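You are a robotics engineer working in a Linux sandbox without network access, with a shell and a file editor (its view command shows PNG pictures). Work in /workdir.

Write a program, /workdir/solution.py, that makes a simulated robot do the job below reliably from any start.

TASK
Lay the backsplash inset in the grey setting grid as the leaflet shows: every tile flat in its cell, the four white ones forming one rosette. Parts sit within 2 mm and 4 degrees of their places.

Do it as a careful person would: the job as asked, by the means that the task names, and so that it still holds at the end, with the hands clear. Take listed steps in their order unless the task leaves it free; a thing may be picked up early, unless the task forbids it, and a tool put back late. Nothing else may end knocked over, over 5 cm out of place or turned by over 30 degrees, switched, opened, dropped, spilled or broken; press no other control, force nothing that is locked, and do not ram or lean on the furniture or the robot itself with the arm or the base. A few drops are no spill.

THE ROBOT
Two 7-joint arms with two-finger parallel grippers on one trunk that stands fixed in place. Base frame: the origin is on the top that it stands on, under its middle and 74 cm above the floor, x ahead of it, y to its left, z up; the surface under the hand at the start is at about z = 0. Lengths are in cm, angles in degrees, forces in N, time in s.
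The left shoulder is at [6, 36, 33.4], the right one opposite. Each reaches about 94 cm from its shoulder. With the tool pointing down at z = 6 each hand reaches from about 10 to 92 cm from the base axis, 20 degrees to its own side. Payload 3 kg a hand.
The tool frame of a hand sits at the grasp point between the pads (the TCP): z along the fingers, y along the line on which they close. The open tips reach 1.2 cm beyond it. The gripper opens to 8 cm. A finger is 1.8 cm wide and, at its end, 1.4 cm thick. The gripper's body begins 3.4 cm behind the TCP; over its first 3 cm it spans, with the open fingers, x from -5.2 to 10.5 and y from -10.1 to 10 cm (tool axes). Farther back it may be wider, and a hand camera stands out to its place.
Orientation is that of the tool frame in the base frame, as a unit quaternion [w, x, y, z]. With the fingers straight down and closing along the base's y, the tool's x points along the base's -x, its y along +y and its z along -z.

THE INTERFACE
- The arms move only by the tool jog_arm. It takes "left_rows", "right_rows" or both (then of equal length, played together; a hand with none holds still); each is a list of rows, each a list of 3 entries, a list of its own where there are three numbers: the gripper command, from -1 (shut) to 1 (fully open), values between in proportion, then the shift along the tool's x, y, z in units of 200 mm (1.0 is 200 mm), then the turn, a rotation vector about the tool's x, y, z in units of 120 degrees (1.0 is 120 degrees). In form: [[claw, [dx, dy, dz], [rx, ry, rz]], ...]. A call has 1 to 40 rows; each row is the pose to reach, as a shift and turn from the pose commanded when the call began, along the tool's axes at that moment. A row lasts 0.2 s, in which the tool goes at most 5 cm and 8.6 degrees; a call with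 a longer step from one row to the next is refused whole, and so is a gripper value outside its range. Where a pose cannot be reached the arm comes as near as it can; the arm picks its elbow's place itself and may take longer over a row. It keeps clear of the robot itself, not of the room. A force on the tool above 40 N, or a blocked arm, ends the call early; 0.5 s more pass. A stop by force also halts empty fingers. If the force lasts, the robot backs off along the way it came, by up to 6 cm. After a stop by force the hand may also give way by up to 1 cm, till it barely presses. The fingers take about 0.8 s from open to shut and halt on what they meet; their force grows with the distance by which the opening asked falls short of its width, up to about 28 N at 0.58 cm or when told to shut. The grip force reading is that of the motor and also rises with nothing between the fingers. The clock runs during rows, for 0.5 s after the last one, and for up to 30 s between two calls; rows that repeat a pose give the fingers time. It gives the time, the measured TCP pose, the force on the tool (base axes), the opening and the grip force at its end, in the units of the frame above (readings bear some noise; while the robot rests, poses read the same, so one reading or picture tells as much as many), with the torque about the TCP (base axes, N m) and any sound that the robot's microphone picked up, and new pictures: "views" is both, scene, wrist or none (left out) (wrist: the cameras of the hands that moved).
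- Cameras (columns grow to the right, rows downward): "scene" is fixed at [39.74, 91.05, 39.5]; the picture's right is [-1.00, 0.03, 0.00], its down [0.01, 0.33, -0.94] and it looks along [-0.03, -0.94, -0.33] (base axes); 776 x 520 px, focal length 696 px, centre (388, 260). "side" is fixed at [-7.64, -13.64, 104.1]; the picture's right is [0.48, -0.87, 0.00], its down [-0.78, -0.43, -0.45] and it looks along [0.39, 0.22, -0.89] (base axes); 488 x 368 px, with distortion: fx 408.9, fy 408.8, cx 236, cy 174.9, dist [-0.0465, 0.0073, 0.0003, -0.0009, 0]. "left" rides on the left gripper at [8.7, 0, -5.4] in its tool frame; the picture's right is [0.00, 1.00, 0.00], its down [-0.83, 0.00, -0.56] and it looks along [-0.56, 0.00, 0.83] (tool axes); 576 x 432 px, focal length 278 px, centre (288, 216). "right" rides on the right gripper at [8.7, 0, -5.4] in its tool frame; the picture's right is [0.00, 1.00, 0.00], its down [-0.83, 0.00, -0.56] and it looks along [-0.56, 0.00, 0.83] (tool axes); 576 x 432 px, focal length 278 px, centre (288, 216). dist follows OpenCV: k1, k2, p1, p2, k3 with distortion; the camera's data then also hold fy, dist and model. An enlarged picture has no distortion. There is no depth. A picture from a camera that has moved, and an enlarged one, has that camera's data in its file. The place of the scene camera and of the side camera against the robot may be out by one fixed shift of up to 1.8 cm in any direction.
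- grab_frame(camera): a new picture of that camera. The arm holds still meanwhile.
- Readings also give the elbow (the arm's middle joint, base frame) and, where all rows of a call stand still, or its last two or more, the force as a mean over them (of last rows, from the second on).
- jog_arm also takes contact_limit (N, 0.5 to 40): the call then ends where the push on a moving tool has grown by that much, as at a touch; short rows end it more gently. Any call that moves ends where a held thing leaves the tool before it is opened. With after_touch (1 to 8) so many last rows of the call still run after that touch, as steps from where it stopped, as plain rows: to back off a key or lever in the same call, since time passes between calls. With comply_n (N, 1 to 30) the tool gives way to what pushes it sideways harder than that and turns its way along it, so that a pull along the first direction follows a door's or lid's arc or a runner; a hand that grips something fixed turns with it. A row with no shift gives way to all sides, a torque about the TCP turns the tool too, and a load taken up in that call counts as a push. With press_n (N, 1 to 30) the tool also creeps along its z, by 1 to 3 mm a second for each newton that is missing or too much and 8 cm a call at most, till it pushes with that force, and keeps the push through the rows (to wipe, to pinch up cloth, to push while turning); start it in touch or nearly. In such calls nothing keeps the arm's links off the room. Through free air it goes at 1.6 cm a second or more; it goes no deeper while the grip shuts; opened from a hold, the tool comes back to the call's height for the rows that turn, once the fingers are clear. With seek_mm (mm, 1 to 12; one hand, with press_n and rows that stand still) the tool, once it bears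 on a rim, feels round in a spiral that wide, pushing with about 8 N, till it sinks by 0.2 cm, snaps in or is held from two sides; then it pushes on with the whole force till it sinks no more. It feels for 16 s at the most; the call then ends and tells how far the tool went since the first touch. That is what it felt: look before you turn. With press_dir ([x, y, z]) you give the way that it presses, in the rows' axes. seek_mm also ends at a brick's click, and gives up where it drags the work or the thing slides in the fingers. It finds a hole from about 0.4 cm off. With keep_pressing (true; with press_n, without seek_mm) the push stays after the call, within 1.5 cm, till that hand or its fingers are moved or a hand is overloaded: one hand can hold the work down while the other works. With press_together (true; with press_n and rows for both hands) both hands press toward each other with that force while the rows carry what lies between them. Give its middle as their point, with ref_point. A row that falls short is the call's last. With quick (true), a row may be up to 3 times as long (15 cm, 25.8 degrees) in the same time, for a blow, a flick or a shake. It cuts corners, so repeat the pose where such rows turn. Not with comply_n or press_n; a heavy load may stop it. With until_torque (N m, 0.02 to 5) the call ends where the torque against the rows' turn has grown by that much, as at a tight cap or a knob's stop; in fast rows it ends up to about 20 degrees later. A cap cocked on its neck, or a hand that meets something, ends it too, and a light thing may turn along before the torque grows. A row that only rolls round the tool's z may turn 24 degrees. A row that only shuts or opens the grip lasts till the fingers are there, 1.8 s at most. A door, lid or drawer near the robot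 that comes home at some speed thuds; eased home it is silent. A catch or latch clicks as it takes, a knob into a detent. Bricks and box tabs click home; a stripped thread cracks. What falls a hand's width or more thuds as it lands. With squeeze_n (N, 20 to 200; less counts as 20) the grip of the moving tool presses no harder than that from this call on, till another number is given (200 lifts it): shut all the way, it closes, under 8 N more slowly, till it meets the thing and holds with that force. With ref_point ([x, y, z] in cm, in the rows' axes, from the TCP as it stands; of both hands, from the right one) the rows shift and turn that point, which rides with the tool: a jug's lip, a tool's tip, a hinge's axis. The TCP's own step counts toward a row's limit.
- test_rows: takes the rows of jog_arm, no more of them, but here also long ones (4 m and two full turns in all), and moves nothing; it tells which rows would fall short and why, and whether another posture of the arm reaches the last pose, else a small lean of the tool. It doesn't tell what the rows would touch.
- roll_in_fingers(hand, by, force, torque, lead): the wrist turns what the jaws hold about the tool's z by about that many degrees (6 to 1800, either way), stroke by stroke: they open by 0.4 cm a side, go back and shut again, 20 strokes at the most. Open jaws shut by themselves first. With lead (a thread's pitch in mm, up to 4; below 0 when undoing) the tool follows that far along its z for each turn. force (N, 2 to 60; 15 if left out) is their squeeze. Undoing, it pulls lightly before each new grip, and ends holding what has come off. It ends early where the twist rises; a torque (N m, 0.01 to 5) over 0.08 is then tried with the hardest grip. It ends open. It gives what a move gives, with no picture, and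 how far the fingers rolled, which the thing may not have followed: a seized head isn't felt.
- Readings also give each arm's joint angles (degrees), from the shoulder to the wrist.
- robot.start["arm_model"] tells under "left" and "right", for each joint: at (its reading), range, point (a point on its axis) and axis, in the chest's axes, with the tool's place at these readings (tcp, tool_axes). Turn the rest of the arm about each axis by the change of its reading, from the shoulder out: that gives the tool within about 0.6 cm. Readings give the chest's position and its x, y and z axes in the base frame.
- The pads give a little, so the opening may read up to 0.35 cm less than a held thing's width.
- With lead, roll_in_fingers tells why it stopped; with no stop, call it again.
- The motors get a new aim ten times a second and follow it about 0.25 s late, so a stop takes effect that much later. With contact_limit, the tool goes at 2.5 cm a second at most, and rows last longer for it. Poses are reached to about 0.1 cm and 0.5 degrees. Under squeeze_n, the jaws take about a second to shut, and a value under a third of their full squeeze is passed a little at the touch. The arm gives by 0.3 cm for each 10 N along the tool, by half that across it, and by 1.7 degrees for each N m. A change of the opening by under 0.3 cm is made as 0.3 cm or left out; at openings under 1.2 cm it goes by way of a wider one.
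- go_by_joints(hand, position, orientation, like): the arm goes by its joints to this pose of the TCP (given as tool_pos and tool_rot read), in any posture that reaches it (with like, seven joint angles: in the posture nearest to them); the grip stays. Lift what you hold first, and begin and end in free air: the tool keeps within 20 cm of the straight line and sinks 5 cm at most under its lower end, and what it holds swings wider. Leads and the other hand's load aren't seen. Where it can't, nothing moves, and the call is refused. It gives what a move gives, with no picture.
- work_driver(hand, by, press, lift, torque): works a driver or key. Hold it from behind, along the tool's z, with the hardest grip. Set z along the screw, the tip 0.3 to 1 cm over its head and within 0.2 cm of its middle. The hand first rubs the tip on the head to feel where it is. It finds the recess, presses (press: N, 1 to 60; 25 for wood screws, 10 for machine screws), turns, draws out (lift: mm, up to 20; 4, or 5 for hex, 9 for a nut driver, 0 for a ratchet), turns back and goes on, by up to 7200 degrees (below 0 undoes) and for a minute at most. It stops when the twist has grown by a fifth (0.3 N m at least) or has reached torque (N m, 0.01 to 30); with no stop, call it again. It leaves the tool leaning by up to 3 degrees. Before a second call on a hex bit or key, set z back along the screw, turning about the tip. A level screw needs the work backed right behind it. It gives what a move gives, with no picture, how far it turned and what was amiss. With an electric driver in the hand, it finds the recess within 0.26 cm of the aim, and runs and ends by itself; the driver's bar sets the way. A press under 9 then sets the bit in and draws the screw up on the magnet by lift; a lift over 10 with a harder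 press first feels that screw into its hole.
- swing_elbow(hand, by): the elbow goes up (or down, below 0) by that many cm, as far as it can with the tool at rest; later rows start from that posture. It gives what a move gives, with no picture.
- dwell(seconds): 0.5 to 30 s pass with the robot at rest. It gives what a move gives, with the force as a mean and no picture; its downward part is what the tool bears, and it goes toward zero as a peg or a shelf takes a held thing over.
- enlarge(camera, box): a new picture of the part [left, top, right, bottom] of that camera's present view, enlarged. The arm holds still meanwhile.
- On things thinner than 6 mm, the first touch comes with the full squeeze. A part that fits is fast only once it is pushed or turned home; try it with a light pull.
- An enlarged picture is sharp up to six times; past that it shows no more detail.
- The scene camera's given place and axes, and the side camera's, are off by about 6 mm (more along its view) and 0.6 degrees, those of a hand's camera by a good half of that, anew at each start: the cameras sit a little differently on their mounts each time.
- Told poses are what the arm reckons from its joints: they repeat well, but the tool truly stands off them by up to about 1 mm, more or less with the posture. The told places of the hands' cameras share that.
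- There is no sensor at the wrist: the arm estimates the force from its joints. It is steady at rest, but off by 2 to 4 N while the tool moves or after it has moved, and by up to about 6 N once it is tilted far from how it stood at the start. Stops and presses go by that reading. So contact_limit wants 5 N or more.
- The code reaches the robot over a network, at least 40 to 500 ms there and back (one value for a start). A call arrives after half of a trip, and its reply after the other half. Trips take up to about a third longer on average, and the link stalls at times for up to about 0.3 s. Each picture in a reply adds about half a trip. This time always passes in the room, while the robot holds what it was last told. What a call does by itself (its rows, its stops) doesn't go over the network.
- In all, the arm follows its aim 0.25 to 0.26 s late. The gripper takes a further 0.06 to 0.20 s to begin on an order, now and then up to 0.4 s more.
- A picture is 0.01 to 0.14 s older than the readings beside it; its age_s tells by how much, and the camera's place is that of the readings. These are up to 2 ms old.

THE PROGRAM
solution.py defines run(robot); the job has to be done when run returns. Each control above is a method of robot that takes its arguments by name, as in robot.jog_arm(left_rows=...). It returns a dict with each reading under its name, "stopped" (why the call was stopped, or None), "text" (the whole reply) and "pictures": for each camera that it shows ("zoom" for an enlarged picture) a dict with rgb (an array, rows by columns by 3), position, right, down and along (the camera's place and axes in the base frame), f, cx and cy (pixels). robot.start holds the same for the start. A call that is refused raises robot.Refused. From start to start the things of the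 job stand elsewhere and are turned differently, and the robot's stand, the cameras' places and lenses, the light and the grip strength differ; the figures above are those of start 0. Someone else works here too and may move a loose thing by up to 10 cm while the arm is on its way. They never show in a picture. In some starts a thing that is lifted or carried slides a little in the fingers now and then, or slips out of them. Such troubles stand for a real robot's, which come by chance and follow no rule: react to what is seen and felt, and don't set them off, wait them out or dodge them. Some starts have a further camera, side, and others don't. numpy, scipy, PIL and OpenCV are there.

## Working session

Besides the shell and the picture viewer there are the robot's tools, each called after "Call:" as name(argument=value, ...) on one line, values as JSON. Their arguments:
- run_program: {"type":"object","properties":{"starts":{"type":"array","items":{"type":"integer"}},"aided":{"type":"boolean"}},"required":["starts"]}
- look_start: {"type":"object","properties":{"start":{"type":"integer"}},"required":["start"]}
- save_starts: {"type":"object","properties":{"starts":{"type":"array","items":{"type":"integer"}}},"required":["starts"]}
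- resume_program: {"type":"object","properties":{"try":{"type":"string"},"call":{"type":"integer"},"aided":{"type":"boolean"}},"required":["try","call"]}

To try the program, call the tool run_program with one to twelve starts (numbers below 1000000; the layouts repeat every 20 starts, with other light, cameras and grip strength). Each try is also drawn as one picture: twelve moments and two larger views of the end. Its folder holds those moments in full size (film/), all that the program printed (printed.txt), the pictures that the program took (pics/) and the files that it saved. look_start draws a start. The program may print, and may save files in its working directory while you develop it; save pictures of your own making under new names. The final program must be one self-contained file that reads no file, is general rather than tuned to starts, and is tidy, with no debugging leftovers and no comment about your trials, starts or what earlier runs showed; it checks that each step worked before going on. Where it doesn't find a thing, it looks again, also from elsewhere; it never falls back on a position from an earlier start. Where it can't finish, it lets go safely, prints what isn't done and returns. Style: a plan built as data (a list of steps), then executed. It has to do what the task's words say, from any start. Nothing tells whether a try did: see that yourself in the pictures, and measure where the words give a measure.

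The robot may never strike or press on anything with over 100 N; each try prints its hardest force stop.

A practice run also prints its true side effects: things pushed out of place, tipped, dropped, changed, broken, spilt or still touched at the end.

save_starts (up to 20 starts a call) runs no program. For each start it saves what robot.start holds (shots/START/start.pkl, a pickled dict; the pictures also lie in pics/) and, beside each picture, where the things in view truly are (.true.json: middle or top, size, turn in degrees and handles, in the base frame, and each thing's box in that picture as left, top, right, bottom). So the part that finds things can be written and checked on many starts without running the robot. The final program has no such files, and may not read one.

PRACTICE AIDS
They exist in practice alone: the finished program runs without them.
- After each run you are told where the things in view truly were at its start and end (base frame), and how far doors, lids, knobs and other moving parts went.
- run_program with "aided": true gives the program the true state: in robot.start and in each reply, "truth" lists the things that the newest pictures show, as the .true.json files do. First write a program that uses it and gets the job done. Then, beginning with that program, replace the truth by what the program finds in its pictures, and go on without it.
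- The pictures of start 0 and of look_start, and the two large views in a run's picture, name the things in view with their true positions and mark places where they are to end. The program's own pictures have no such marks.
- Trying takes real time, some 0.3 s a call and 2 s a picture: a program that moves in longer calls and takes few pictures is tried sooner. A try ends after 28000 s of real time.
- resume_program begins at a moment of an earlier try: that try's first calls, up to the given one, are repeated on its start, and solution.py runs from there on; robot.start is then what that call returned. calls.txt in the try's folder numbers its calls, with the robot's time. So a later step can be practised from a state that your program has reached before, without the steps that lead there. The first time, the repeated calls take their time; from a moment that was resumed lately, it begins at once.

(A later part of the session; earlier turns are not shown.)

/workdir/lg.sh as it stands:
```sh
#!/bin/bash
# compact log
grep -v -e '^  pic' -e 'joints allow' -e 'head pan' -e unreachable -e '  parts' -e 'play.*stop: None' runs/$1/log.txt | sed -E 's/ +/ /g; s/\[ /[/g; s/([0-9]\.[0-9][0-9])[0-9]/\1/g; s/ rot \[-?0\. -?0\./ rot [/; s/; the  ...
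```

```bash
cd /workdir && ./lg.sh 052_start17 200 | awk '/lay red 3/{f=1} f' | grep -v "^ fit\|assume\|sound\|touch\|astray \[\] missing {}" | head -70
```

```text
741s lay red 3
741s shift red [17.57 37.60 -0. ]
741s slide red [17.57 37.60 -0. ]
741s pick right trim [43.85 28.82 -0.00] yaw 90 hold [-4.8 0. 1.52] tilt 0 w 1.4 op 2.7
756s stroke [25.93 43.47 3.73] yaw 20.0 tilt 165.6 [31.08 29.30 3.73] yaw 20.0 tilt 165.6
 MISS right goal [25.93 43.47 6.73] by [-0.20 0.05 -0.09] 0.3 deg F [17.0, 12.1, 0.5] op 1.41 q [45, 86, 68, 56, -79, 61, -102]
 TROUBLE in stroke: the right arm fell short of its aim
 TROUBLE in slide: the right arm fell short of its aim
 TROUBLE in lay: the right arm fell short of its aim
762s recover
763s set_aside
770s put [43.83 28.78 0.1 ] yaw 90.1 tilt 0.0
779s look_round [25.73 43.53 6.64]
779s search [25.73 43.53 6.64]
789s lay red 3
789s shift red [17.55 37.53 -0. ]
789s slide red [17.55 37.53 -0. ]
789s pick right trim [40.47 -19.81 -0.00] yaw 96 hold [-4.8 0. 1.52] tilt 0 w 1.4 op 2.7
809s stroke [26.10 43.47 2.81] yaw 20.0 tilt 167.4 [31.25 29.30 2.81] yaw 20.0 tilt 167.4
 MISS right goal [26.10 43.47 5.81] by [0.53 0.08 0.13] 0.3 deg F [15.8, 6.1, -1.8] op 1.85 q [47, 87, 67, 51, -73, 62, -106]
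 TROUBLE in stroke: the right arm fell short of its aim
 TROUBLE in slide: the right arm fell short of its aim
 TROUBLE in lay: the right arm fell short of its aim
816s recover
818s set_aside
826s put [40.45 -19.86 0.1 ] yaw 96.2 tilt 0.0
835s look_round [26.64 43.56 5.95]
835s search [26.64 43.56 5.95]
848s lay red 3
848s shift red [17.54 37.51 -0.00]
848s slide red [17.54 37.51 -0.00]
848s pick right trim [45.98 -25.76 -0.00] yaw 76 hold [-4.8 0. 1.52] tilt 0 w 1.4 op 2.7
866s stroke [26.08 43.46 2.81] yaw 20.0 tilt 167.4 [31.24 29.29 2.81] yaw 20.0 tilt 167.4
 MISS right goal [26.08 43.46 5.81] by [0.35 0.00 0.05] 0.6 deg F [12.1, 2.0, -0.5] op 2.0 q [47, 85, 65, 52, -71, 60, -106]
 TROUBLE in stroke: the right arm fell short of its aim
 TROUBLE in slide: the right arm fell short of its aim
 TROUBLE in lay: the right arm fell short of its aim
874s recover
876s set_aside
885s put [45. -27. 0.1] yaw 90.0 tilt 0.0
893s look_round [26.44 43.47 5.87]
893s search [26.44 43.47 5.87]
906s lay red 3
906s shift red [17.54 37.52 -0.00]
906s slide red [17.54 37.52 -0.00]
906s pick right trim [45. -27. 0.] yaw 90 hold [-4.8 0. 1.52] tilt 0 w 1.4 op 2.7
923s stroke [26.09 43.46 2.81] yaw 20.0 tilt 167.4 [31.24 29.30 2.81] yaw 20.0 tilt 167.4
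 play t=926.0 _amove goal [26.09 43.46 5.81] at [41.64 -18.57 5.62] F [3.3, 1.4, 0.3] op 0.0 q [-50, 36, 62, 150, -74, 32, -32] stop: stopped in row 6 (right hand): the held thing left the tool
 MISS right goal [26.09 43.46 5.81] by [15.54 -62.03 -0.19] 91.2 deg F [3.3, 1.4, 0.3] op 0.0 q [-50, 36, 62, 150, -74, 32, -32]
 TROUBLE in stroke: the right arm stopped: stopped in row 6 (right hand): the held thing left the tool
 TROUBLE in slide: the right arm stopped: stopped in row 6 (right hand): the held thing left the tool
 TROUBLE in lay: the right arm stopped: stopped in row 6 (right hand): the held thing left the tool
926s recover
931s look_round [41.64 -18.57 5.62]
931s search [41.64 -18.57 5.62]
939s lay red 3
939s shift red [17.54 37.52 -0.00]
939s slide red [17.54 37.52 -0.00]
939s pick right trim [52.14 31.31 -0.00] yaw 82 hold [-4.8 0. 1.52] tilt 0 w 1.4 op 2.7
958s stroke [26.09 43.46 2.81] yaw 20.0 tilt 167.4 [31.24 29.30 2.81] yaw 20.0 tilt 167.4
977s set_aside
983s put [52.12 31.34 0.1 ] yaw 82.1 tilt 0.0
992s look_round [22.33 24.37 -0.00]
992s search [22.33 24.37 -0.00]
1003s lay red 3
1003s shift red [17.54 37.54 -0. ]
1003s slide red [17.54 37.54 -0. ]
1024s pick left trim [52.12 31.34 0. ] yaw 82 hold [5.41 0. 1.71] tilt 30 w 1.4 op 2.7
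 TROUBLE in pick: the trim part is not where it was seen
 TROUBLE in slide: the trim part is not where it was seen
```

```bash
cd /workdir && ./lg.sh 052_start26 200 | awk '/lay rosette 2/{f=1} f' | grep -v "^ fit\|assume\|sound\|touch" | head -50
```

```text
169s lay rosette 2
169s pick right rosette [16.83 19.35 -0. ] yaw 96 hold [0. 0. 1.72] tilt 0 w 4.8 op 6.1
 play t=184.5 _amove goal [31.57 1.27 5.59 ] at [24.8 9.62 5.66] F [-1.0, 1.9, -2.6] op 0.31 q [11, 37, 50, 133, -56, 34, 62] stop: stopped in row 9 (right hand): the held thing left the tool
 MISS right goal [31.57 1.27 5.59 ] by [-6.77 8.34 0.07 ] 44.0 deg F [-1.0, 1.9, -2.6] op 0.31 q [11, 37, 50, 133, -56, 34, 62]
 TROUBLE in lay: the right arm stopped: stopped in row 9 (right hand): the held thing left the tool
184s recover
187s look_round [24.8 9.62 5.66]
187s search [24.8 9.62 5.66]
 astray [('ros', [21.8, 12.0, 1.1], -115, 19, 0)] missing {}
203s lay rosette 2
203s rescue rosette [21.76 11.97 1.05]
203s shift rosette [21.76 11.97 1.05]
203s pick right rosette [21.76 11.97 1.05] yaw 155 hold [0. 0. 1.62] tilt 0 w 4.8 op 6.1
220s put [17. 12. 0.1] yaw -135.0 tilt 0.0
228s lay rosette 2
228s pick right rosette [17. 12. 0.] yaw 135 hold [0. 0. 1.72] tilt 0 w 4.8 op 6.1
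 play t=241.3 _amove goal [31.62 1.22 5.51 ] at [31.59 1.14 5.54] F [1.0, 0.7, -3.2] op 2.05 q [-12, 40, 59, 140, -66, 36, 11] stop: stopped in row 9 (right hand): the held thing left the tool
 MISS right goal [31.62 1.22 5.51 ] by [-0.03 -0.08 0.03 ] 0.6 deg F [1.0, 0.7, -3.2] op 2.05 q [-12, 40, 59, 140, -66, 36, 11]
 TROUBLE in lay: the right arm stopped: stopped in row 9 (right hand): the held thing left the tool
241s recover
244s look_round [31.59 1.14 5.54]
244s search [31.59 1.14 5.54]
 astray [('ros', [28.9, 2.8, 2.3], -168, 13, 0)] missing {}
259s lay rosette 2
259s rescue rosette [28.87 2.83 2.30]
259s shift rosette [28.87 2.83 2.30]
259s look_round [28.87 2.83 2.30]
259s search [28.87 2.83 2.30]
 astray [('ros', [28.9, 2.8, 2.3], -167, 12, 0)] missing {}
296s lay rosette 2
296s rescue rosette [28.88 2.83 2.28]
296s shift rosette [28.88 2.83 2.28]
296s look_round [28.88 2.83 2.28]
296s search [28.88 2.83 2.28]
 astray [('ros', [28.9, 2.8, 2.3], -168, 13, 0)] missing {}
332s lay rosette 2
332s rescue rosette [28.89 2.81 2.33]
332s shift rosette [28.89 2.81 2.33]
332s look_round [28.89 2.81 2.33]
332s search [28.89 2.81 2.33]
 astray [('ros', [28.9, 2.8, 2.3], -167, 13, 0)] missing {}
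371s lay rosette 2
371s rescue rosette [28.88 2.81 2.31]
371s shift rosette [28.88 2.81 2.31]
371s look_round [28.88 2.81 2.31]
371s search [28.88 2.81 2.31]
 astray [('ros', [28.9, 2.8, 2.3], -168, 13, 0)] missing {}
407s lay rosette 2
407s rescue rosette [28.87 2.80 2.32]
407s shift rosette [28.87 2.80 2.32]
```

```bash
cd /workdir && ls && cat build.sh && wc -l src/*.py && diff -r src tmp/src_v5
```

```text
an.py
build.sh
calib_an.py
calib_an2.py
data
dev.py
drop.py
endview.py
exp1.py
exp2.py
exp3.py
exp4.py
exp5.py
exp6.py
exp7.py
exp8.py
exp9.py
fk.py
hooks.py
lg.sh
lib0.py
mkstate.py
mont.py
pics
runs
shots
solution.py
src
start0
t_220.py
t_aim.py
t_along.py
t_cal.py
t_cal2.py
t_chk.py
t_col.py
t_det.py
t_draw.py
t_end.py
t_foot.py
t_gap.py
t_hard.py
t_hold.py
t_j.py
t_leaf.py
t_leafpat.py
t_map.py
t_plan.py
t_rakes.py
t_seat.py
t_sight.py
t_slide.py
t_stray.py
t_top.py
t_v.py
tmp
#!/bin/bash
cd /workdir; cat src/*.py "$@" > solution.py; python3 -c "import ast;ast.parse(open('solution.py').read())"; python3 -m pyflakes solution.py 2>/dev/null; wc -l solution.py
  264 src/a_base.py
   90 src/b_grid.py
  246 src/c_parts.py
   32 src/d_leaflet.py
  130 src/e_arm.py
  205 src/f_table.py
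  233 src/g_plan.py
  564 src/h_job.py
 1764 total
diff -r src/a_base.py tmp/src_v5/a_base.py
31,32c31
< BASE_RADIUS, BASE_FLANGE, BASE_TOP = 7.4, (0.9, 9.6), 14.0
< SHOULDER_Z, POST_RADIUS = 33.4, 5.0
---
> SHOULDER_Z, BASE_FOOT, POST_RADIUS = 33.4, np.array([8.9, 9.7]), 5.0
diff -r src/f_table.py tmp/src_v5/f_table.py
29,36d28
< def base_gap(points, base):
<     """Room to an arm's foot: it is round in front and has a flange at each side, and over it the arm spreads out."""
<     normals = arc(1, 0, 100, 11)
<     local = np.c_[points[:, 0] - base[0], np.abs(points[:, 1] - base[1])]
<     level = (local @ normals.T - np.maximum(normals @ BASE_FLANGE, BASE_RADIUS)).max(1)
<     return (level - 0.4 * np.maximum(points[:, 2] - BASE_TOP, 0)).min()
< 
< 
193c185,186
<         feet = [base_gap(points, base) for base in BASE.values()]
---
>         feet = [(np.linalg.norm((points[:, :2] - base) / BASE_FOOT, axis=1).min() - 1) * BASE_FOOT[0]
>                 for base in BASE.values()]
diff -r src/g_plan.py tmp/src_v5/g_plan.py
153,156c153
<     """Straight slides to where a part can be taken for this purpose: cost, heading and end.
< 
<     Glaze has so little grip that a part goes square to whatever pushes it, and turns to lie flush with it.
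<     """
---
>     """Straight slides to where a part can be taken for this purpose: cost, the blade's facing, and the end."""
160,161c157,158
<     for angle in range(0, 360, 5):
<         twist = wrap(angle - yaw_of(part.frame), 90)
---
>     for angle, skew in itertools.product(range(0, 360, 10), (0, -20, 20)):
>         twist = wrap(angle + skew - yaw_of(part.frame), 90)
171c168
<                 yield 0.3 * length + 3 * crowding + abs(twist) / 25, angle, end
---
>                 yield 0.3 * length + 3 * crowding + abs(twist) / 25 + abs(skew) / 8, angle + skew, end
diff -r src/h_job.py tmp/src_v5/h_job.py
286c286
<             arm.feel(raised(arm.aim, lowest), 6, 0.1)
---
>             arm.feel(raised(arm.aim, lowest), 6, 0.15)
```

```bash
cd /workdir && cat src/a_base.py src/b_grid.py src/c_parts.py src/d_leaflet.py
```

```text
"""Lay the backsplash inset: rosette, blue and yellow border, red corners, green trims.

Lengths are in cm, angles in degrees.  Poses are 4 x 4 matrices in the base frame; a part's
frame lies in the middle of its underside with x along its length.
"""
import itertools
from contextlib import suppress
from dataclasses import dataclass, replace
from functools import lru_cache

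import cv2
import numpy as np
from scipy import ndimage
from scipy.optimize import linprog
from scipy.spatial.transform import Rotation

# The kit.
SIZE = {"rosette": (4.8, 4.8, 1.0), "blue": (4.8, 2.4, 1.0), "yellow": (4.8, 2.4, 1.0),
        "red": (2.4, 2.4, 1.0), "trim": (17.2, 1.4, 1.6)}
PERIOD = {"rosette": 360, "blue": 180, "yellow": 180, "red": 90, "trim": 180}
CELL = {"rosette": (2.575, 2.575, 0), "blue": (6.525, -2.575, 90), "yellow": (6.525, 2.575, 90),
        "red": (6.525, 6.525, 0), "trim": (8.775, 0.875, 90)}
FOOT, EDGE_RADIUS = 0.35, 0.12
RIBS = (5.15, 7.9, 9.65)
LEAFLET_WIDTH, LEAFLET_SLOPE = 42.1, 60.0
FRAME_HALF, FRAME_Z, FLOOR_Z, RIB_Z = 11.7, 1.2, 1.5, 1.95

# The robot.
SIDE = {"left": 1, "right": -1}
BASE = {"left": np.array([6.0, 36.0]), "right": np.array([6.0, -36.0])}
BASE_RADIUS, BASE_FLANGE, BASE_TOP = 7.4, (0.9, 9.6), 14.0
SHOULDER_Z, POST_RADIUS = 33.4, 5.0
BASE_KEEP_OFF, POST_KEEP_OFF = 10.7, 8.0
# Joint angles at work (the elbow out to the side) and when parked (the shoulder turned out of the way).
WORKING, PARKED = (-55, 42, 110, 141, -44, 66, 86), (14, -39, -28, 128, -17, 87, -8)
TABLE_EDGE = 41.9
NEXT_JOB = ((0, -37.6, 3.8), (0, -43.5, 7.5), (48, -43.5, 30))
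SEATED = 0.13
TIP, LET_GO, CARRY_Z, HUB = 1.22, 0.7, 3.8, np.array([27.0, 0.0])
CAMERA_AT = np.array([8.7, 0.0, -5.35])
CAMERA_AXES = np.array([[0.0, -0.827, -0.5622], [1.0, 0.0, 0.0], [0.0, -0.5622, 0.827]])


class Trouble(Exception):
    """Something did not work as planned."""


# ---------------------------------------------------------------- geometry

def pose(position=(0, 0, 0), rotation=None):
    result = np.eye(4)
    result[:3, 3] = position
    if rotation is not None:
        result[:3, :3] = rotation
    return result


def turn(axis, angle):
    return Rotation.from_euler(axis, angle, degrees=True).as_matrix()


def flat_pose(x, y, z, yaw):
    return pose((x, y, z), turn("z", yaw))


def nudge(vector):
    """The pose of a shift and a rotation vector."""
    return pose(vector[:3], Rotation.from_rotvec(vector[3:6], degrees=True).as_matrix())


def shifted(frame, shift):
    return pose(frame[:3, 3] + shift, frame[:3, :3])


def raised(frame, z):
    return shifted(frame, (0, 0, z - frame[2, 3]))


def inverse(frame):
    return np.linalg.inv(frame)


def apply(frame, points):
    return np.asarray(points, float) @ frame[:3, :3].T + frame[:3, 3]


def wrap(angle, period=360):
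    return (angle + period / 2) % period - period / 2


def heading(vector):
    return np.degrees(np.arctan2(vector[1], vector[0]))


def direction(angle):
    return np.array([np.cos(np.radians(angle)), np.sin(np.radians(angle)), 0.0])


def yaw_of(frame):
    return heading(frame[:2, 0])


def apart(a, b):
    """Level distance between two poses."""
    return np.linalg.norm(a[:2, 3] - b[:2, 3])


def angle_between(a, b):
    return np.degrees(Rotation.from_matrix(a[:3, :3].T @ b[:3, :3]).magnitude())


def tool_axes(yaw=0.0, tilt=0.0):
    """Fingers down; at yaw 0 the camera is on the robot's side, and tilt raises it."""
    return turn("z", yaw) @ turn("y", tilt) @ np.diag([-1.0, 1.0, -1.0])


def tool_yaw(frame):
    return wrap(heading(frame[:2, 1]) - 90)


def box_points(low, high, step=None):
    """The corners of a box, or a lattice through it."""
    counts = [2 if step is None else int(np.ceil((b - a) / step)) + 1 for a, b in zip(low, high)]
    axes = [np.linspace(a, b, n) for a, b, n in zip(low, high, counts)]
    return np.stack(np.meshgrid(*axes, indexing="ij"), -1).reshape(-1, 3)


def block_points(size, step=None):
    """Points of a block that stands on the origin."""
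    length, width, height = size
    return box_points((-length / 2, -width / 2, 0), (length / 2, width / 2, height), step)


def finger_boxes(opening):
    """Pads and shanks of both fingers in the tool frame."""
    half = opening / 2
    boxes = []
    for side in (1, -1):
        boxes.append(((-0.92, side * half, -0.65), (0.92, side * (half + 1.45), TIP)))
        boxes.append(((-1.1, side * (half + 0.7), -3.4), (1.1, side * (half + 2.7), -0.6)))
    return [(np.minimum(a, b), np.maximum(a, b)) for a, b in boxes]


# ---------------------------------------------------------------- pictures

class View:
    """A picture of a hand's camera, with the camera's pose corrected by its mount."""

    def __init__(self, picture, tcp, opening, mount):
        self.rgb = picture["rgb"].astype(np.float32)
        self.f = picture["f"]
        self.centre = np.array([picture["cx"], picture["cy"]])
        axes = Rotation.from_matrix(np.stack([picture["right"], picture["down"], picture["along"]], 1))
        self.tool = pose(tcp, (axes * Rotation.from_matrix(CAMERA_AXES).inv()).as_matrix())
        self.told = pose(apply(self.tool, CAMERA_AT), axes.as_matrix())
        self.opening = opening
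        self.remount(mount)

    def remount(self, mount):
        self.frame = self.told @ nudge(mount)
        self.eye = self.frame[:3, 3]
        self.clear = np.zeros(self.rgb.shape[:2], np.uint8)
        self.clear[3:-3, 3:-3] = 1
        for low, high in finger_boxes(self.opening) + [((-2.3, -10, -6), (2.3, 10, -3.4))]:
            self.cover(apply(self.tool, box_points(np.subtract(low, 0.08), np.add(high, 0.08))))

    def cover(self, points):
        """Mark what lies behind the hull of these points as hidden."""
        depth = (points - self.eye) @ self.frame[:3, 2]
        if depth.min() > 0.2:
            hull = cv2.convexHull(np.round(self.project(points)).astype(np.int32))
            cv2.fillConvexPoly(self.clear, hull, 0)

    def project(self, points, frame=None):
        frame = self.frame if frame is None else frame
        local = (np.asarray(points) - frame[:3, 3]) @ frame[:3, :3]
        return self.centre + self.f * local[..., :2] / np.maximum(local[..., 2:], 0.05)

    def sample(self, pixels, image=None):
        image = self.rgb if image is None else image
        grid = np.clip(pixels - 0.5, -9, 9999).astype(np.float32)
        grid = grid.reshape(len(grid), -1, 2)
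        values = cv2.remap(image, grid[..., 0], grid[..., 1], cv2.INTER_LINEAR)
        return values.reshape(pixels.shape[:-1] + image.shape[2:])

    def shows(self, pixels):
        return self.sample(pixels, self.clear.astype(np.float32)) > 0.99

    def scale(self, point):
        """Pixels a cm at this point."""
        return self.f / np.linalg.norm(point - self.eye)


class Chart:
    """A level patch of the table as a raster: rows run along x and columns along y."""

    def __init__(self, centre, half, step):
        self.step = step
        self.origin = np.asarray(centre[:2], float) - half
        count = np.round(2 * np.broadcast_to(half, 2) / step).astype(int) + 1
        cells = np.stack(np.meshgrid(*map(np.arange, count), indexing="ij"), -1)
        self.xy = self.origin + cells * step

    def render(self, view, z):
        pixels = view.project(np.dstack([self.xy, np.full(self.xy.shape[:2], z)]))
        return view.sample(pixels), view.shows(pixels)

    def hidden(self, view, z, bodies):
        """Where these bodies, each given by its corners, show in the render of the level z."""
        mask = np.zeros(self.xy.shape[:2], np.uint8)
        for rays in (corners - view.eye for corners in bodies):
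            cells = ((view.eye + rays * (z - view.eye[2]) / rays[:, 2:])[:, :2] - self.origin) / self.step
            cv2.fillConvexPoly(mask, cv2.convexHull(np.round(cells[:, ::-1]).astype(np.int32)), 1)
        return mask

    def stamp(self, length, width, yaw, reach, middle=(0, 0)):
        """A turned rectangle with soft edges, in a raster that spans reach each way."""
        span = np.arange(-round(reach / self.step), round(reach / self.step) + 1) * self.step
        local = np.stack(np.meshgrid(span, span, indexing="ij"), -1) @ turn("z", yaw)[:2, :2]
        inside = np.min(np.array([length, width]) / 2 - np.abs(local - middle), -1)
        return np.clip(inside / self.step + 0.5, 0, 1).astype(np.float32)


def peak(response, at):
    """Place (between the samples) and height of the peak at this sample of each row."""
    at = np.clip(at, 1, response.shape[1] - 2)
    rows = np.arange(len(at))
    before, top, after = response[rows, at - 1], response[rows, at], response[rows, at + 1]
    offset = 0.5 * (before - after) / np.minimum(before - 2 * top + after, -1e-9)
    return at + np.clip(offset, -0.5, 0.5), np.where(top >= np.maximum(before, after), top, 0)


def robust_fit(misses, x, expected, spread, scale, rounds=5):
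    """Least squares in which misses beyond scale count little and x keeps near what is expected."""
    x, hold = np.array(x, float), 1 / np.square(spread)
    for _ in range(rounds):
        miss = misses(x)
        slope = np.stack([misses(x + step) - miss for step in np.eye(len(x)) * 1e-3], 1) / 1e-3
        weighted = slope.T / (1 + (miss / scale) ** 2) / (4 * scale) ** 2
        x -= np.linalg.solve(weighted @ slope + np.diag(hold), weighted @ miss + hold * (x - expected))
    return x


def along_lines(lines, step, least=1):
    """Points along line segments, with their directions."""
    points, ways = [], []
    for start, end in lines:
        way = np.subtract(end, start)
        count = max(int(np.linalg.norm(way) / step), least)
        points.append(start + np.outer((np.arange(count) + 0.5) / count, way))
        ways.append(np.tile(way / np.linalg.norm(way), (count, 1)))
    return np.concatenate(points), np.concatenate(ways)


def cross_profiles(view, points, ways, offsets):
    """The picture's colours across model lines, at these offsets in pixels."""
    pixels = view.project(points)
    tangent = view.project(points + 0.02 * ways) - pixels
    tangent /= np.linalg.norm(tangent, axis=1, keepdims=True) + 1e-9
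    normal = np.stack([-tangent[:, 1], tangent[:, 0]], 1)
    across = pixels[:, None] + normal[:, None] * offsets[None, :, None]
    colours = view.sample(across[:, :, None] + tangent[:, None, None] * np.arange(-2, 3)[:, None])
    return pixels, normal, colours.mean(2)


# ---------------------------------------------------------------- the grid

def rib_lines():
    inner, border, outer = RIBS
    quarter = [((inner, -border, 0), (inner, border, 0)), ((border, -border, 0), (border, outer, 0)),
               ((outer, -outer, 0), (outer, outer, 0)), ((0, 0, 0), (border, 0, 0))]
    return [np.array(line) @ turn("z", 90 * k).T + (0, 0, RIB_Z) for k in range(4) for line in quarter]


RIB_POINTS, RIB_WAYS = along_lines(rib_lines(), 0.4)


def spot_grid(view):
    """The rough pose of the grey square in its wooden frame, or None."""
    chart = Chart((35, 0), (30, 40), 0.25)
    colour, shown = chart.render(view, FLOOR_Z)
    warmth = (colour[..., 0] - colour[..., 2]) / (colour[..., 0] + colour[..., 2] + 10)
    warmth = np.where(shown, warmth, np.median(warmth[shown])).astype(np.float32)
    best = (0.6, None)
    for yaw in np.arange(-45, 45, 1.5):
        whole = chart.stamp(2 * FRAME_HALF, 2 * FRAME_HALF, yaw, 17)
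        grey = chart.stamp(2 * RIBS[2], 2 * RIBS[2], yaw, 17)
        pattern = whole * grey.sum() / whole.sum() - grey
        mean, square, match = (cv2.filter2D(image, -1, kernel) for image, kernel in
                               ((warmth, whole), (warmth ** 2, whole), (warmth, pattern)))
        spread = np.maximum(square - mean ** 2 / whole.sum(), 1.0)
        score = match / np.sqrt(spread * (pattern ** 2).sum())
        at = np.unravel_index(score.argmax(), score.shape)
        if score[at] > best[0]:
            best = (score[at], flat_pose(*chart.xy[at], 0, yaw))
    return best[1]


def rib_ridges(view, grid, reach):
    """How much each rib point looks like a bright line at offsets up to reach (cm)."""
    points, ways = apply(grid, RIB_POINTS), RIB_WAYS @ grid[:3, :3].T
    across = np.cross(ways, (0, 0, 1))
    span = reach * view.scale(grid[:3, 3]) * 1.5 + 4
    offsets = np.arange(-span, span, 0.25)
    pixels, normal, colours = cross_profiles(view, points, ways, offsets)
    gain = ((view.project(points + 0.01 * across) - pixels) * normal).sum(1) / 0.01
    ridge = -ndimage.gaussian_filter1d(colours.mean(2), 3.5, axis=1, order=2) * 3.5 ** 2
    ridge /= ndimage.uniform_filter1d(colours.mean(2), 25, axis=1) + 20
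    limit = np.minimum(np.maximum(reach * np.abs(gain), 1.5), span - 3)
    shown = np.all([view.shows(pixels + k * normal * (limit[:, None] + 2)) for k in (-1, 0, 1)], 0)
    ridge[(np.abs(offsets) > limit[:, None]) | ~shown[:, None]] = 0
    return pixels, normal, gain, offsets, np.maximum(ridge, 0), shown


def slide_onto_ribs(view, grid, reach=1.3):
    """The grid shifted to where its ribs best cover the picture's bright lines."""
    _, _, gain, offsets, ridge, _ = rib_ridges(view, grid, reach)
    across = np.cross(RIB_WAYS, (0, 0, 1))
    shifts = np.arange(-reach, reach, 0.03)
    found = [0.0, 0.0, 0.0]
    for axis in (0, 1):
        votes = sum(np.interp(shifts * across[i, axis] * gain[i], offsets, np.minimum(ridge[i], 0.08))
                    for i in np.flatnonzero(np.abs(across[:, axis]) > 0.5))
        found[axis] = shifts[ndimage.gaussian_filter1d(votes, 4).argmax()]
    return grid @ pose(found)


def rib_marks(view, grid, reach):
    """Rib points that are found in the picture: their numbers, pixels and normals."""
    pixels, normal, _, offsets, ridge, shown = rib_ridges(view, grid, reach)
    at, height = peak(ridge, ridge.argmax(1))
    found = np.flatnonzero(height > 0.03)
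    offset = np.interp(at, np.arange(len(offsets)), offsets)
    return found, (pixels + normal * offset[:, None])[found], normal[found], shown.sum()


def calibrate(views, grid, mount):
    """Fit the camera's mount and the grid's pose to pictures of the empty grid.

    Also returns the share of the ribs in view that the fit explains.
    """
    def misses(x):
        points = apply(flat_pose(x[6], x[7], 0, x[8]), RIB_POINTS)
        return np.concatenate([((view.project(points[found], view.told @ nudge(x)) - pixels) * normal).sum(1)
                               for view, (found, pixels, normal, _) in zip(views, marks)])

    x = np.r_[mount, grid[:2, 3], yaw_of(grid)]
    for reach, scale in ((0.55, 1.5), (0.3, 0.8), (0.15, 0.5), (0.1, 0.4)):
        marks = [rib_marks(view, slide_onto_ribs(view, grid) if reach > 0.5 else grid, reach) for view in views]
        x = robust_fit(misses, x, np.r_[np.zeros(6), x[6:]], (0.25, 0.25, 0.6, 0.4, 0.4, 0.4, 2, 2, 3), scale)
        grid = flat_pose(x[6], x[7], 0, x[8])
        for view in views:
            view.remount(x[:6])
    return grid, x[:6], np.sum(np.abs(misses(x)) < 0.8) / max(sum(mark[3] for mark in marks), 1)

# ---------------------------------------------------------------- the parts

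# How far a first guess at a pose may be off, in shifts and turns.
FLAT = (0.5, 0.5, 0.01, 0.01, 0.01, 8)
ASKEW = (0.7, 0.7, 0.4, 7, 7, 8)


@dataclass(eq=False)
class Part:
    """A part that has toppled is rolled by 90 (its glaze faces the frame's y) or 180; its frame stays upright."""
    kind: str
    frame: np.ndarray
    laid: bool = False
    rolled: int = 0

    @property
    def size(self):
        length, width, height = SIZE[self.kind]
        return (length, height, width) if self.rolled == 90 else (length, width, height)

    @property
    def astray(self):
        """Whether a loose part lies in any other way than face up on the bare table."""
        return not self.laid and (self.frame[2, 3] > 0.3 or self.rolled > 0)

    def at(self, frame):
        return replace(self, frame=frame)

    def points(self, step=None):
        return apply(self.frame, block_points(self.size, step))


def arc(radius, start=0, end=90, count=13):
    return np.array([radius * direction(angle)[:2] for angle in np.linspace(start, end, count)])


def rosette_print():
    """Outlines of the blue ring and petals on a white tile; the rosette's heart is at -x, -y."""
    petal = np.array([(1.06, 0), (2.29, 0.48), (3.42, 0), (2.29, -0.48)])
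    blue = [np.vstack([arc(4.19), arc(3.62)[::-1]])] + [petal @ turn("z", a)[:2, :2].T for a in (15, 45, 75)]
    return [shape - 2.24 for shape in blue]


def sections(kind):
    """The glazed body seen along x and along y: corners (across, z), each with its edge's half length."""
    length, width, height = SIZE[kind]
    if kind == "trim":
        profile = np.vstack([arc(0.7, 0, 180) + (0, 0.9), [(-0.7, 0.05), (0.7, 0.05)]])
        ends = [(side * length / 2, z, half) for side in (1, -1) for z, half in ((0.05, 0.5), (height, 0.1))]
        return np.c_[profile, np.full(len(profile), length / 2 - 0.3)], np.array(ends)
    corner = arc(EDGE_RADIUS, count=5)
    return [np.array([(side * (across / 2 - EDGE_RADIUS + a), z, along / 2 - 0.25) for side in (1, -1)
                      for a, z in [(a, height - EDGE_RADIUS + b) for a, b in corner] + [(EDGE_RADIUS, FOOT)]])
            for across, along in ((width, length), (length, width))]


def block_outline(size, eye):
    """The edges that bound a plain block: those at which just one of the two faces is turned to the eye."""
    half, middle = np.array(size) / 2, np.array([0, 0, size[2] / 2])
    edges = [np.insert(signs, along, 0) for along in range(3) for signs in itertools.product((1, -1), repeat=2)]
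    return [[middle + signs * half + way * (signs == 0) * (half - 0.15) for way in (-1, 1)]
            for signs in edges if np.sum(signs * (eye - middle) > half) == 1]


def glaze_outline(kind, eye):
    """The lines that bound the part's glaze, as seen from this point of its own frame.

    At a glancing angle a trim's end mirrors what lies round it, and so counts as hidden.
    """
    if kind == "trim" and abs(eye[0]) < SIZE[kind][0] / 2 + 0.25 * eye[2]:
        eye = eye * (0, 1, 1)
    lines = []
    for along, section in enumerate(sections(kind)):
        rays = section[:, :2] - (eye[1 - along], eye[2])
        angles = wrap(np.degrees(np.arctan2(rays[:, 1], rays[:, 0])) - heading(rays.mean(0)))
        for across, z, half in section[[angles.argmin(), angles.argmax()]]:
            if kind != "rosette" or z > 0.6:
                lines.append([np.insert([across, z], along, end) for end in (-half, half)])
    if kind == "rosette":
        for shape in rosette_print():
            corners = np.c_[shape, np.ones(len(shape))]
            lines += [(0.85 * a + 0.15 * b, 0.15 * a + 0.85 * b) for a, b in zip(corners, np.roll(corners, -1, 0))]
    return lines


@dataclass
class Marks:
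    points: np.ndarray
    lengthwise: np.ndarray
    pixels: np.ndarray
    normals: np.ndarray
    found: np.ndarray


def edge_marks(view, part, reach, lowest=0.0):
    """Points of the part's outline that are in view, with the edge that the picture has near each."""
    kind, frame, eye = part.kind, part.frame, apply(inverse(part.frame), view.eye)
    lines = block_outline(part.size, eye) if part.rolled else glaze_outline(kind, eye)
    points, ways = along_lines(lines, 0.2, 8 if kind == "trim" else 1)
    lengthwise = np.abs(ways[:, 0]) > 0.7
    placed, ways = apply(frame, points), ways @ frame[:3, :3].T
    inward = np.cross(apply(frame, (0, 0, 0.7)) - placed, ways)
    ways *= np.sign((inward * (placed - view.eye)).sum(1, keepdims=True))
    scale = view.f / np.linalg.norm(placed - view.eye, axis=1, keepdims=True)
    limit = np.maximum(reach * scale, 1.6)
    offsets = np.arange(-limit.max() - 4, limit.max() + 6, 0.25)
    pixels, normal, colours = cross_profiles(view, placed, ways, offsets)
    slope = ndimage.gaussian_filter1d(colours, 3, axis=1, order=1) * 7.5 / (colours.mean(1, keepdims=True) + 12)
    edge = np.linalg.norm(slope - 0.7 * slope.mean(2, keepdims=True), axis=2)
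    merit = edge * (edge == ndimage.maximum_filter1d(edge, 5, axis=1))
    if kind != "rosette":
        span = int(np.clip(0.15 * np.median(scale), 2, 10) * 4)
        further = np.roll(ndimage.maximum_filter1d(merit, span, axis=1), -span // 2 - 1, 1)
        gleam = (points[:, 2:] > 0.6) & (further > np.maximum(0.35 * merit, 0.08))
        glaze = np.roll(ndimage.uniform_filter1d(glaze_likeness(kind, colours), 8, axis=1), -12, 1)
        merit = merit * np.where(gleam, 0.3, 1) * (1 - 0.8 * glaze)
    at, height = peak(edge, (merit * np.exp(-(offsets / limit) ** 4)).argmax(1))
    offset = np.interp(at, np.arange(len(offsets)), offsets)[:, None]
    shown = np.all([view.shows(pixels + k * normal * np.minimum(limit + 1, 3)) for k in (-1, 0, 1)], 0)
    shown &= points[:, 2] >= lowest
    return Marks(*(column[shown] for column in (points, lengthwise, pixels + normal * offset, normal, height > 0.05)))


def fit_part(part, views, spread, reaches=(0.45, 0.25, 0.12), lowest=0.0):
    """The part's pose that fits the pictures best, and the share of its outline that they bear out.

    The spread tells how far each shift and turn may be off.  Edges under the lowest height are left out.
    """
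    def misses(x):
        moved = frame @ nudge(x)
        return np.concatenate([((view.project(apply(moved, mark.points)) - mark.pixels) * mark.normals).sum(1) / scale
                               for view, mark, scale in zip(views, marks, scales)])

    frame, views = part.frame, [view for view in views if view.shows(view.project(part.points(1.5))).any()]
    if not views:
        return frame, 0.0
    scales = [view.scale(frame[:3, 3]) for view in views]
    x = np.zeros(6)
    for reach in reaches:
        marks = [edge_marks(view, part.at(frame @ nudge(x)), reach, lowest) for view in views]
        x = robust_fit(lambda x: misses(x)[np.concatenate([mark.found for mark in marks])], x, 0, spread, reach / 4)
    slack = np.concatenate([np.full(len(mark.found), max(1 / scale, 0.06)) for mark, scale in zip(marks, scales)])
    good = np.concatenate([mark.found for mark in marks]) & (np.abs(misses(x)) < slack)
    lengthwise = np.concatenate([mark.lengthwise for mark in marks])
    shares = [good[group].mean() for group in (lengthwise, ~lengthwise) if group.sum() > 5]
    return frame @ nudge(x), min(shares, default=0.0)


def foot_up(trim, view):
    """Whether a trim's long edges, seen from close above, are so far apart that they must be those of its foot."""
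    marks, camera = edge_marks(view, trim, 0.2), inverse(trim.frame) @ view.frame
    rays = np.insert(marks.pixels - view.centre, 2, view.f, 1) @ camera[:3, :3].T
    edges = [rays[marks.found & marks.lengthwise & (side * marks.points[:, 1] > 0)] for side in (1, -1)]
    if min(map(len, edges)) < 5:
        return False
    left, right = (np.median(edge[:, 1] / -edge[:, 2]) for edge in edges)
    _, width, height = trim.size
    return camera[2, 3] - width / (left - right) > height - 0.2


def glaze_likeness(kind, colour):
    """How much each colour looks like this kind's glaze, from 0 to 1; for a rosette, like its print."""
    def ramp(value, none, full):
        return np.clip((value - none) / (full - none), 0, 1)

    red, green, blue = np.moveaxis(np.log(colour + 8), -1, 0)
    coolness = blue - red
    greenness = green - red - 0.465 * coolness
    if kind == "rosette":
        return ndimage.gaussian_filter(red, 6) - red
    if kind == "blue":
        return ramp(coolness, -0.15, 0.15) * ramp(greenness, 0.03, -0.03)
    if kind == "yellow":
        return ramp(greenness, 0.08, 0.2) * ramp(coolness, -0.3, -0.5) * ramp(green - red, 0.08, 0.02)
    if kind == "red":
        return ramp(greenness, -0.06, -0.16) * ramp(coolness, -0.1, -0.3)
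    return ramp(greenness, 0.03, 0.1) * ramp(coolness, -0.5, -0.35) * ramp(green, np.log(170), np.log(120))


def print_stamp(chart, yaw):
    reach = round(3.2 / chart.step)
    fine = np.zeros((8 * (2 * reach + 1),) * 2, np.uint8)
    for shape in rosette_print():
        corners = (shape @ turn("z", yaw)[:2, :2].T / chart.step + reach + 0.5) * 8 - 0.5
        cv2.fillPoly(fine, [np.round(corners[:, ::-1]).astype(np.int32)], 255)
    return cv2.resize(fine, None, fx=1 / 8, fy=1 / 8, interpolation=cv2.INTER_AREA).astype(np.float32) / 255


def match(part, chart, likeness, paleness):
    """How well a part that lies and is turned like this one would explain the colours at each place."""
    def total(image, kernel):
        return cv2.filter2D(image, -1, kernel, borderType=cv2.BORDER_REPLICATE)

    def patch(along, across, middle=(0, 0)):
        return chart.stamp(along, across, yaw, np.hypot(length, width) / 2 + 0.9, middle)

    def contrast(image, face, rim, share=1.0):
        return total(image, face / face.sum() - share * rim / rim.sum())

    (length, width, _), yaw = part.size, yaw_of(part.frame)
    face = patch(length, width)
    if part.rolled == 180:
        sides = [patch(length + 0.6, width, (way, 0)) - face for way in (0.3, -0.3)]
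        sides += [patch(length, width + 0.6, (0, way)) - face for way in (0.3, -0.3)]
        steps = [contrast(paleness, face, side) for side in sides]
        return np.minimum(np.mean(steps, 0) + np.min(steps, 0), 0.7 + 0.2 * np.mean(steps, 0))
    if part.rolled == 90:
        glaze, foot = patch(length, width - FOOT, (0, FOOT / 2)), patch(length, FOOT, (0, (FOOT - width) / 2))
        rim = patch(length + 1.2, width + 0.9)
        return contrast(likeness, glaze, rim - glaze, 0.6) + 0.3 * np.minimum(contrast(paleness, foot, rim - foot), 0.6)
    if part.kind == "rosette":
        face, ink = chart.stamp(4.5, 4.5, yaw, 3.2), print_stamp(chart, yaw)
        pattern = ink - face * ink.sum() / face.sum()
        spread = total(likeness ** 2, face) - total(likeness, face) ** 2 / face.sum()
        return total(likeness, pattern) / np.sqrt(np.maximum(spread, 0.005 * face.sum()) * (pattern ** 2).sum())
    return contrast(likeness, face, patch(length + 1.2, width + 1.2) - face, 0.5)


def spot_parts(model, views, centre, half, known):
    """Parts that lie as the model does and at its height, apart from the known ones; each with a score."""
    chart = Chart(centre, half, 0.18)
    z, (length, width, height) = model.frame[2, 3], model.size
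    top = z + (1.1 if model.kind == "trim" else height)
    likeness, paleness, count = 0, 0, 0
    for view in views:
        colour, shown = chart.render(view, top)
        weight = shown * (1 - 0.7 * chart.hidden(view, top, [part.points() for part in known]))
        pale = np.clip(colour.min(2), 0, 255).astype(np.uint8)
        likeness += weight * glaze_likeness(model.kind, colour)
        paleness += weight * np.log((pale + 8.0) / (cv2.medianBlur(pale, 61) + 8.0))
        count += shown
    likeness, paleness = ((image / np.maximum(count, 1)).astype(np.float32) for image in (likeness, paleness))
    period = {0: PERIOD[model.kind], 90: 360, 180: 180}[model.rolled]
    turned = [model.at(flat_pose(0, 0, z, yaw)) for yaw in np.arange(0, period, 2.5 if model.kind == "trim" else 7.5)]
    scores = np.stack([match(part, chart, likeness, paleness) for part in turned])
    best, found = scores.max(0), []
    if model.astray:
        best[ndimage.minimum_filter(count, 9) < 2] = 0
    while best.max() > (0.45 if model.kind == "rosette" else 0.3) and len(found) < 8:
        at = np.unravel_index(best.argmax(), best.shape)
        frame = shifted(turned[scores[:, at[0], at[1]].argmax()].frame, (*chart.xy[at], 0))
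        found.append((best[at], model.at(frame)))
        local = np.abs((chart.xy - chart.xy[at]) @ frame[:2, :2])
        best[np.all(local < (0.8 * length, 0.75 * width), -1)] = 0
    return found

# ---------------------------------------------------------------- the leaflet's stand

def paperness(colour):
    red, green, _ = np.moveaxis(np.log(colour + 8), -1, 0)
    return green + 1.5 * np.minimum(green - red, -0.12)


def spot_leaflet(views, grid):
    """The pose of the middle of the lower edge of the leaflet behind the grid, with x pointing away from it."""
    chart = Chart(grid[:2, 3] + (22, 0), np.array((16, 50)), 0.2)
    beyond_grid, beside_grid = np.moveaxis(chart.xy - grid[:2, 3], -1, 0)
    renders = [chart.render(view, 0) for view in views]
    count = sum(shown.astype(int) for _, shown in renders)
    paper = sum(paperness(colour) * shown for colour, shown in renders) / np.maximum(count, 1)
    paper = np.where(count > 0, paper, np.median(paper[count > 0])).astype(np.float32)
    span = np.arange(-130, 131) * chart.step
    offsets = np.stack(np.meshgrid(span[70:-70], span, indexing="ij"), -1)
    best = (0.15, None)
    for yaw in np.arange(-20, 20.1, 0.5):
        ahead, aside = np.moveaxis(offsets @ turn("z", yaw)[:2, :2], -1, 0)
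        beyond, strip = np.abs(aside) - LEAFLET_WIDTH / 2, (ahead > 0) & (ahead < 1)
        inside = (beyond < 0) & strip
        outside = ((beyond < 0) & (ahead < 0) & (ahead > -1)) | ((beyond > 0) & (beyond < 3) & strip)
        score = cv2.filter2D(paper, -1, inside / inside.sum() - outside / outside.sum())
        score[(beyond_grid < FRAME_HALF + 0.6) | (beyond_grid > 28) | (np.abs(beside_grid) > 25)] = 0
        at = np.unravel_index(score.argmax(), score.shape)
        if score[at] > best[0]:
            best = (score[at], flat_pose(*chart.xy[at], 0, yaw) @ pose((-0.5, 0, 0)))
    if best[1] is None:
        raise Trouble("the leaflet is not to be seen")
    return best[1]
```

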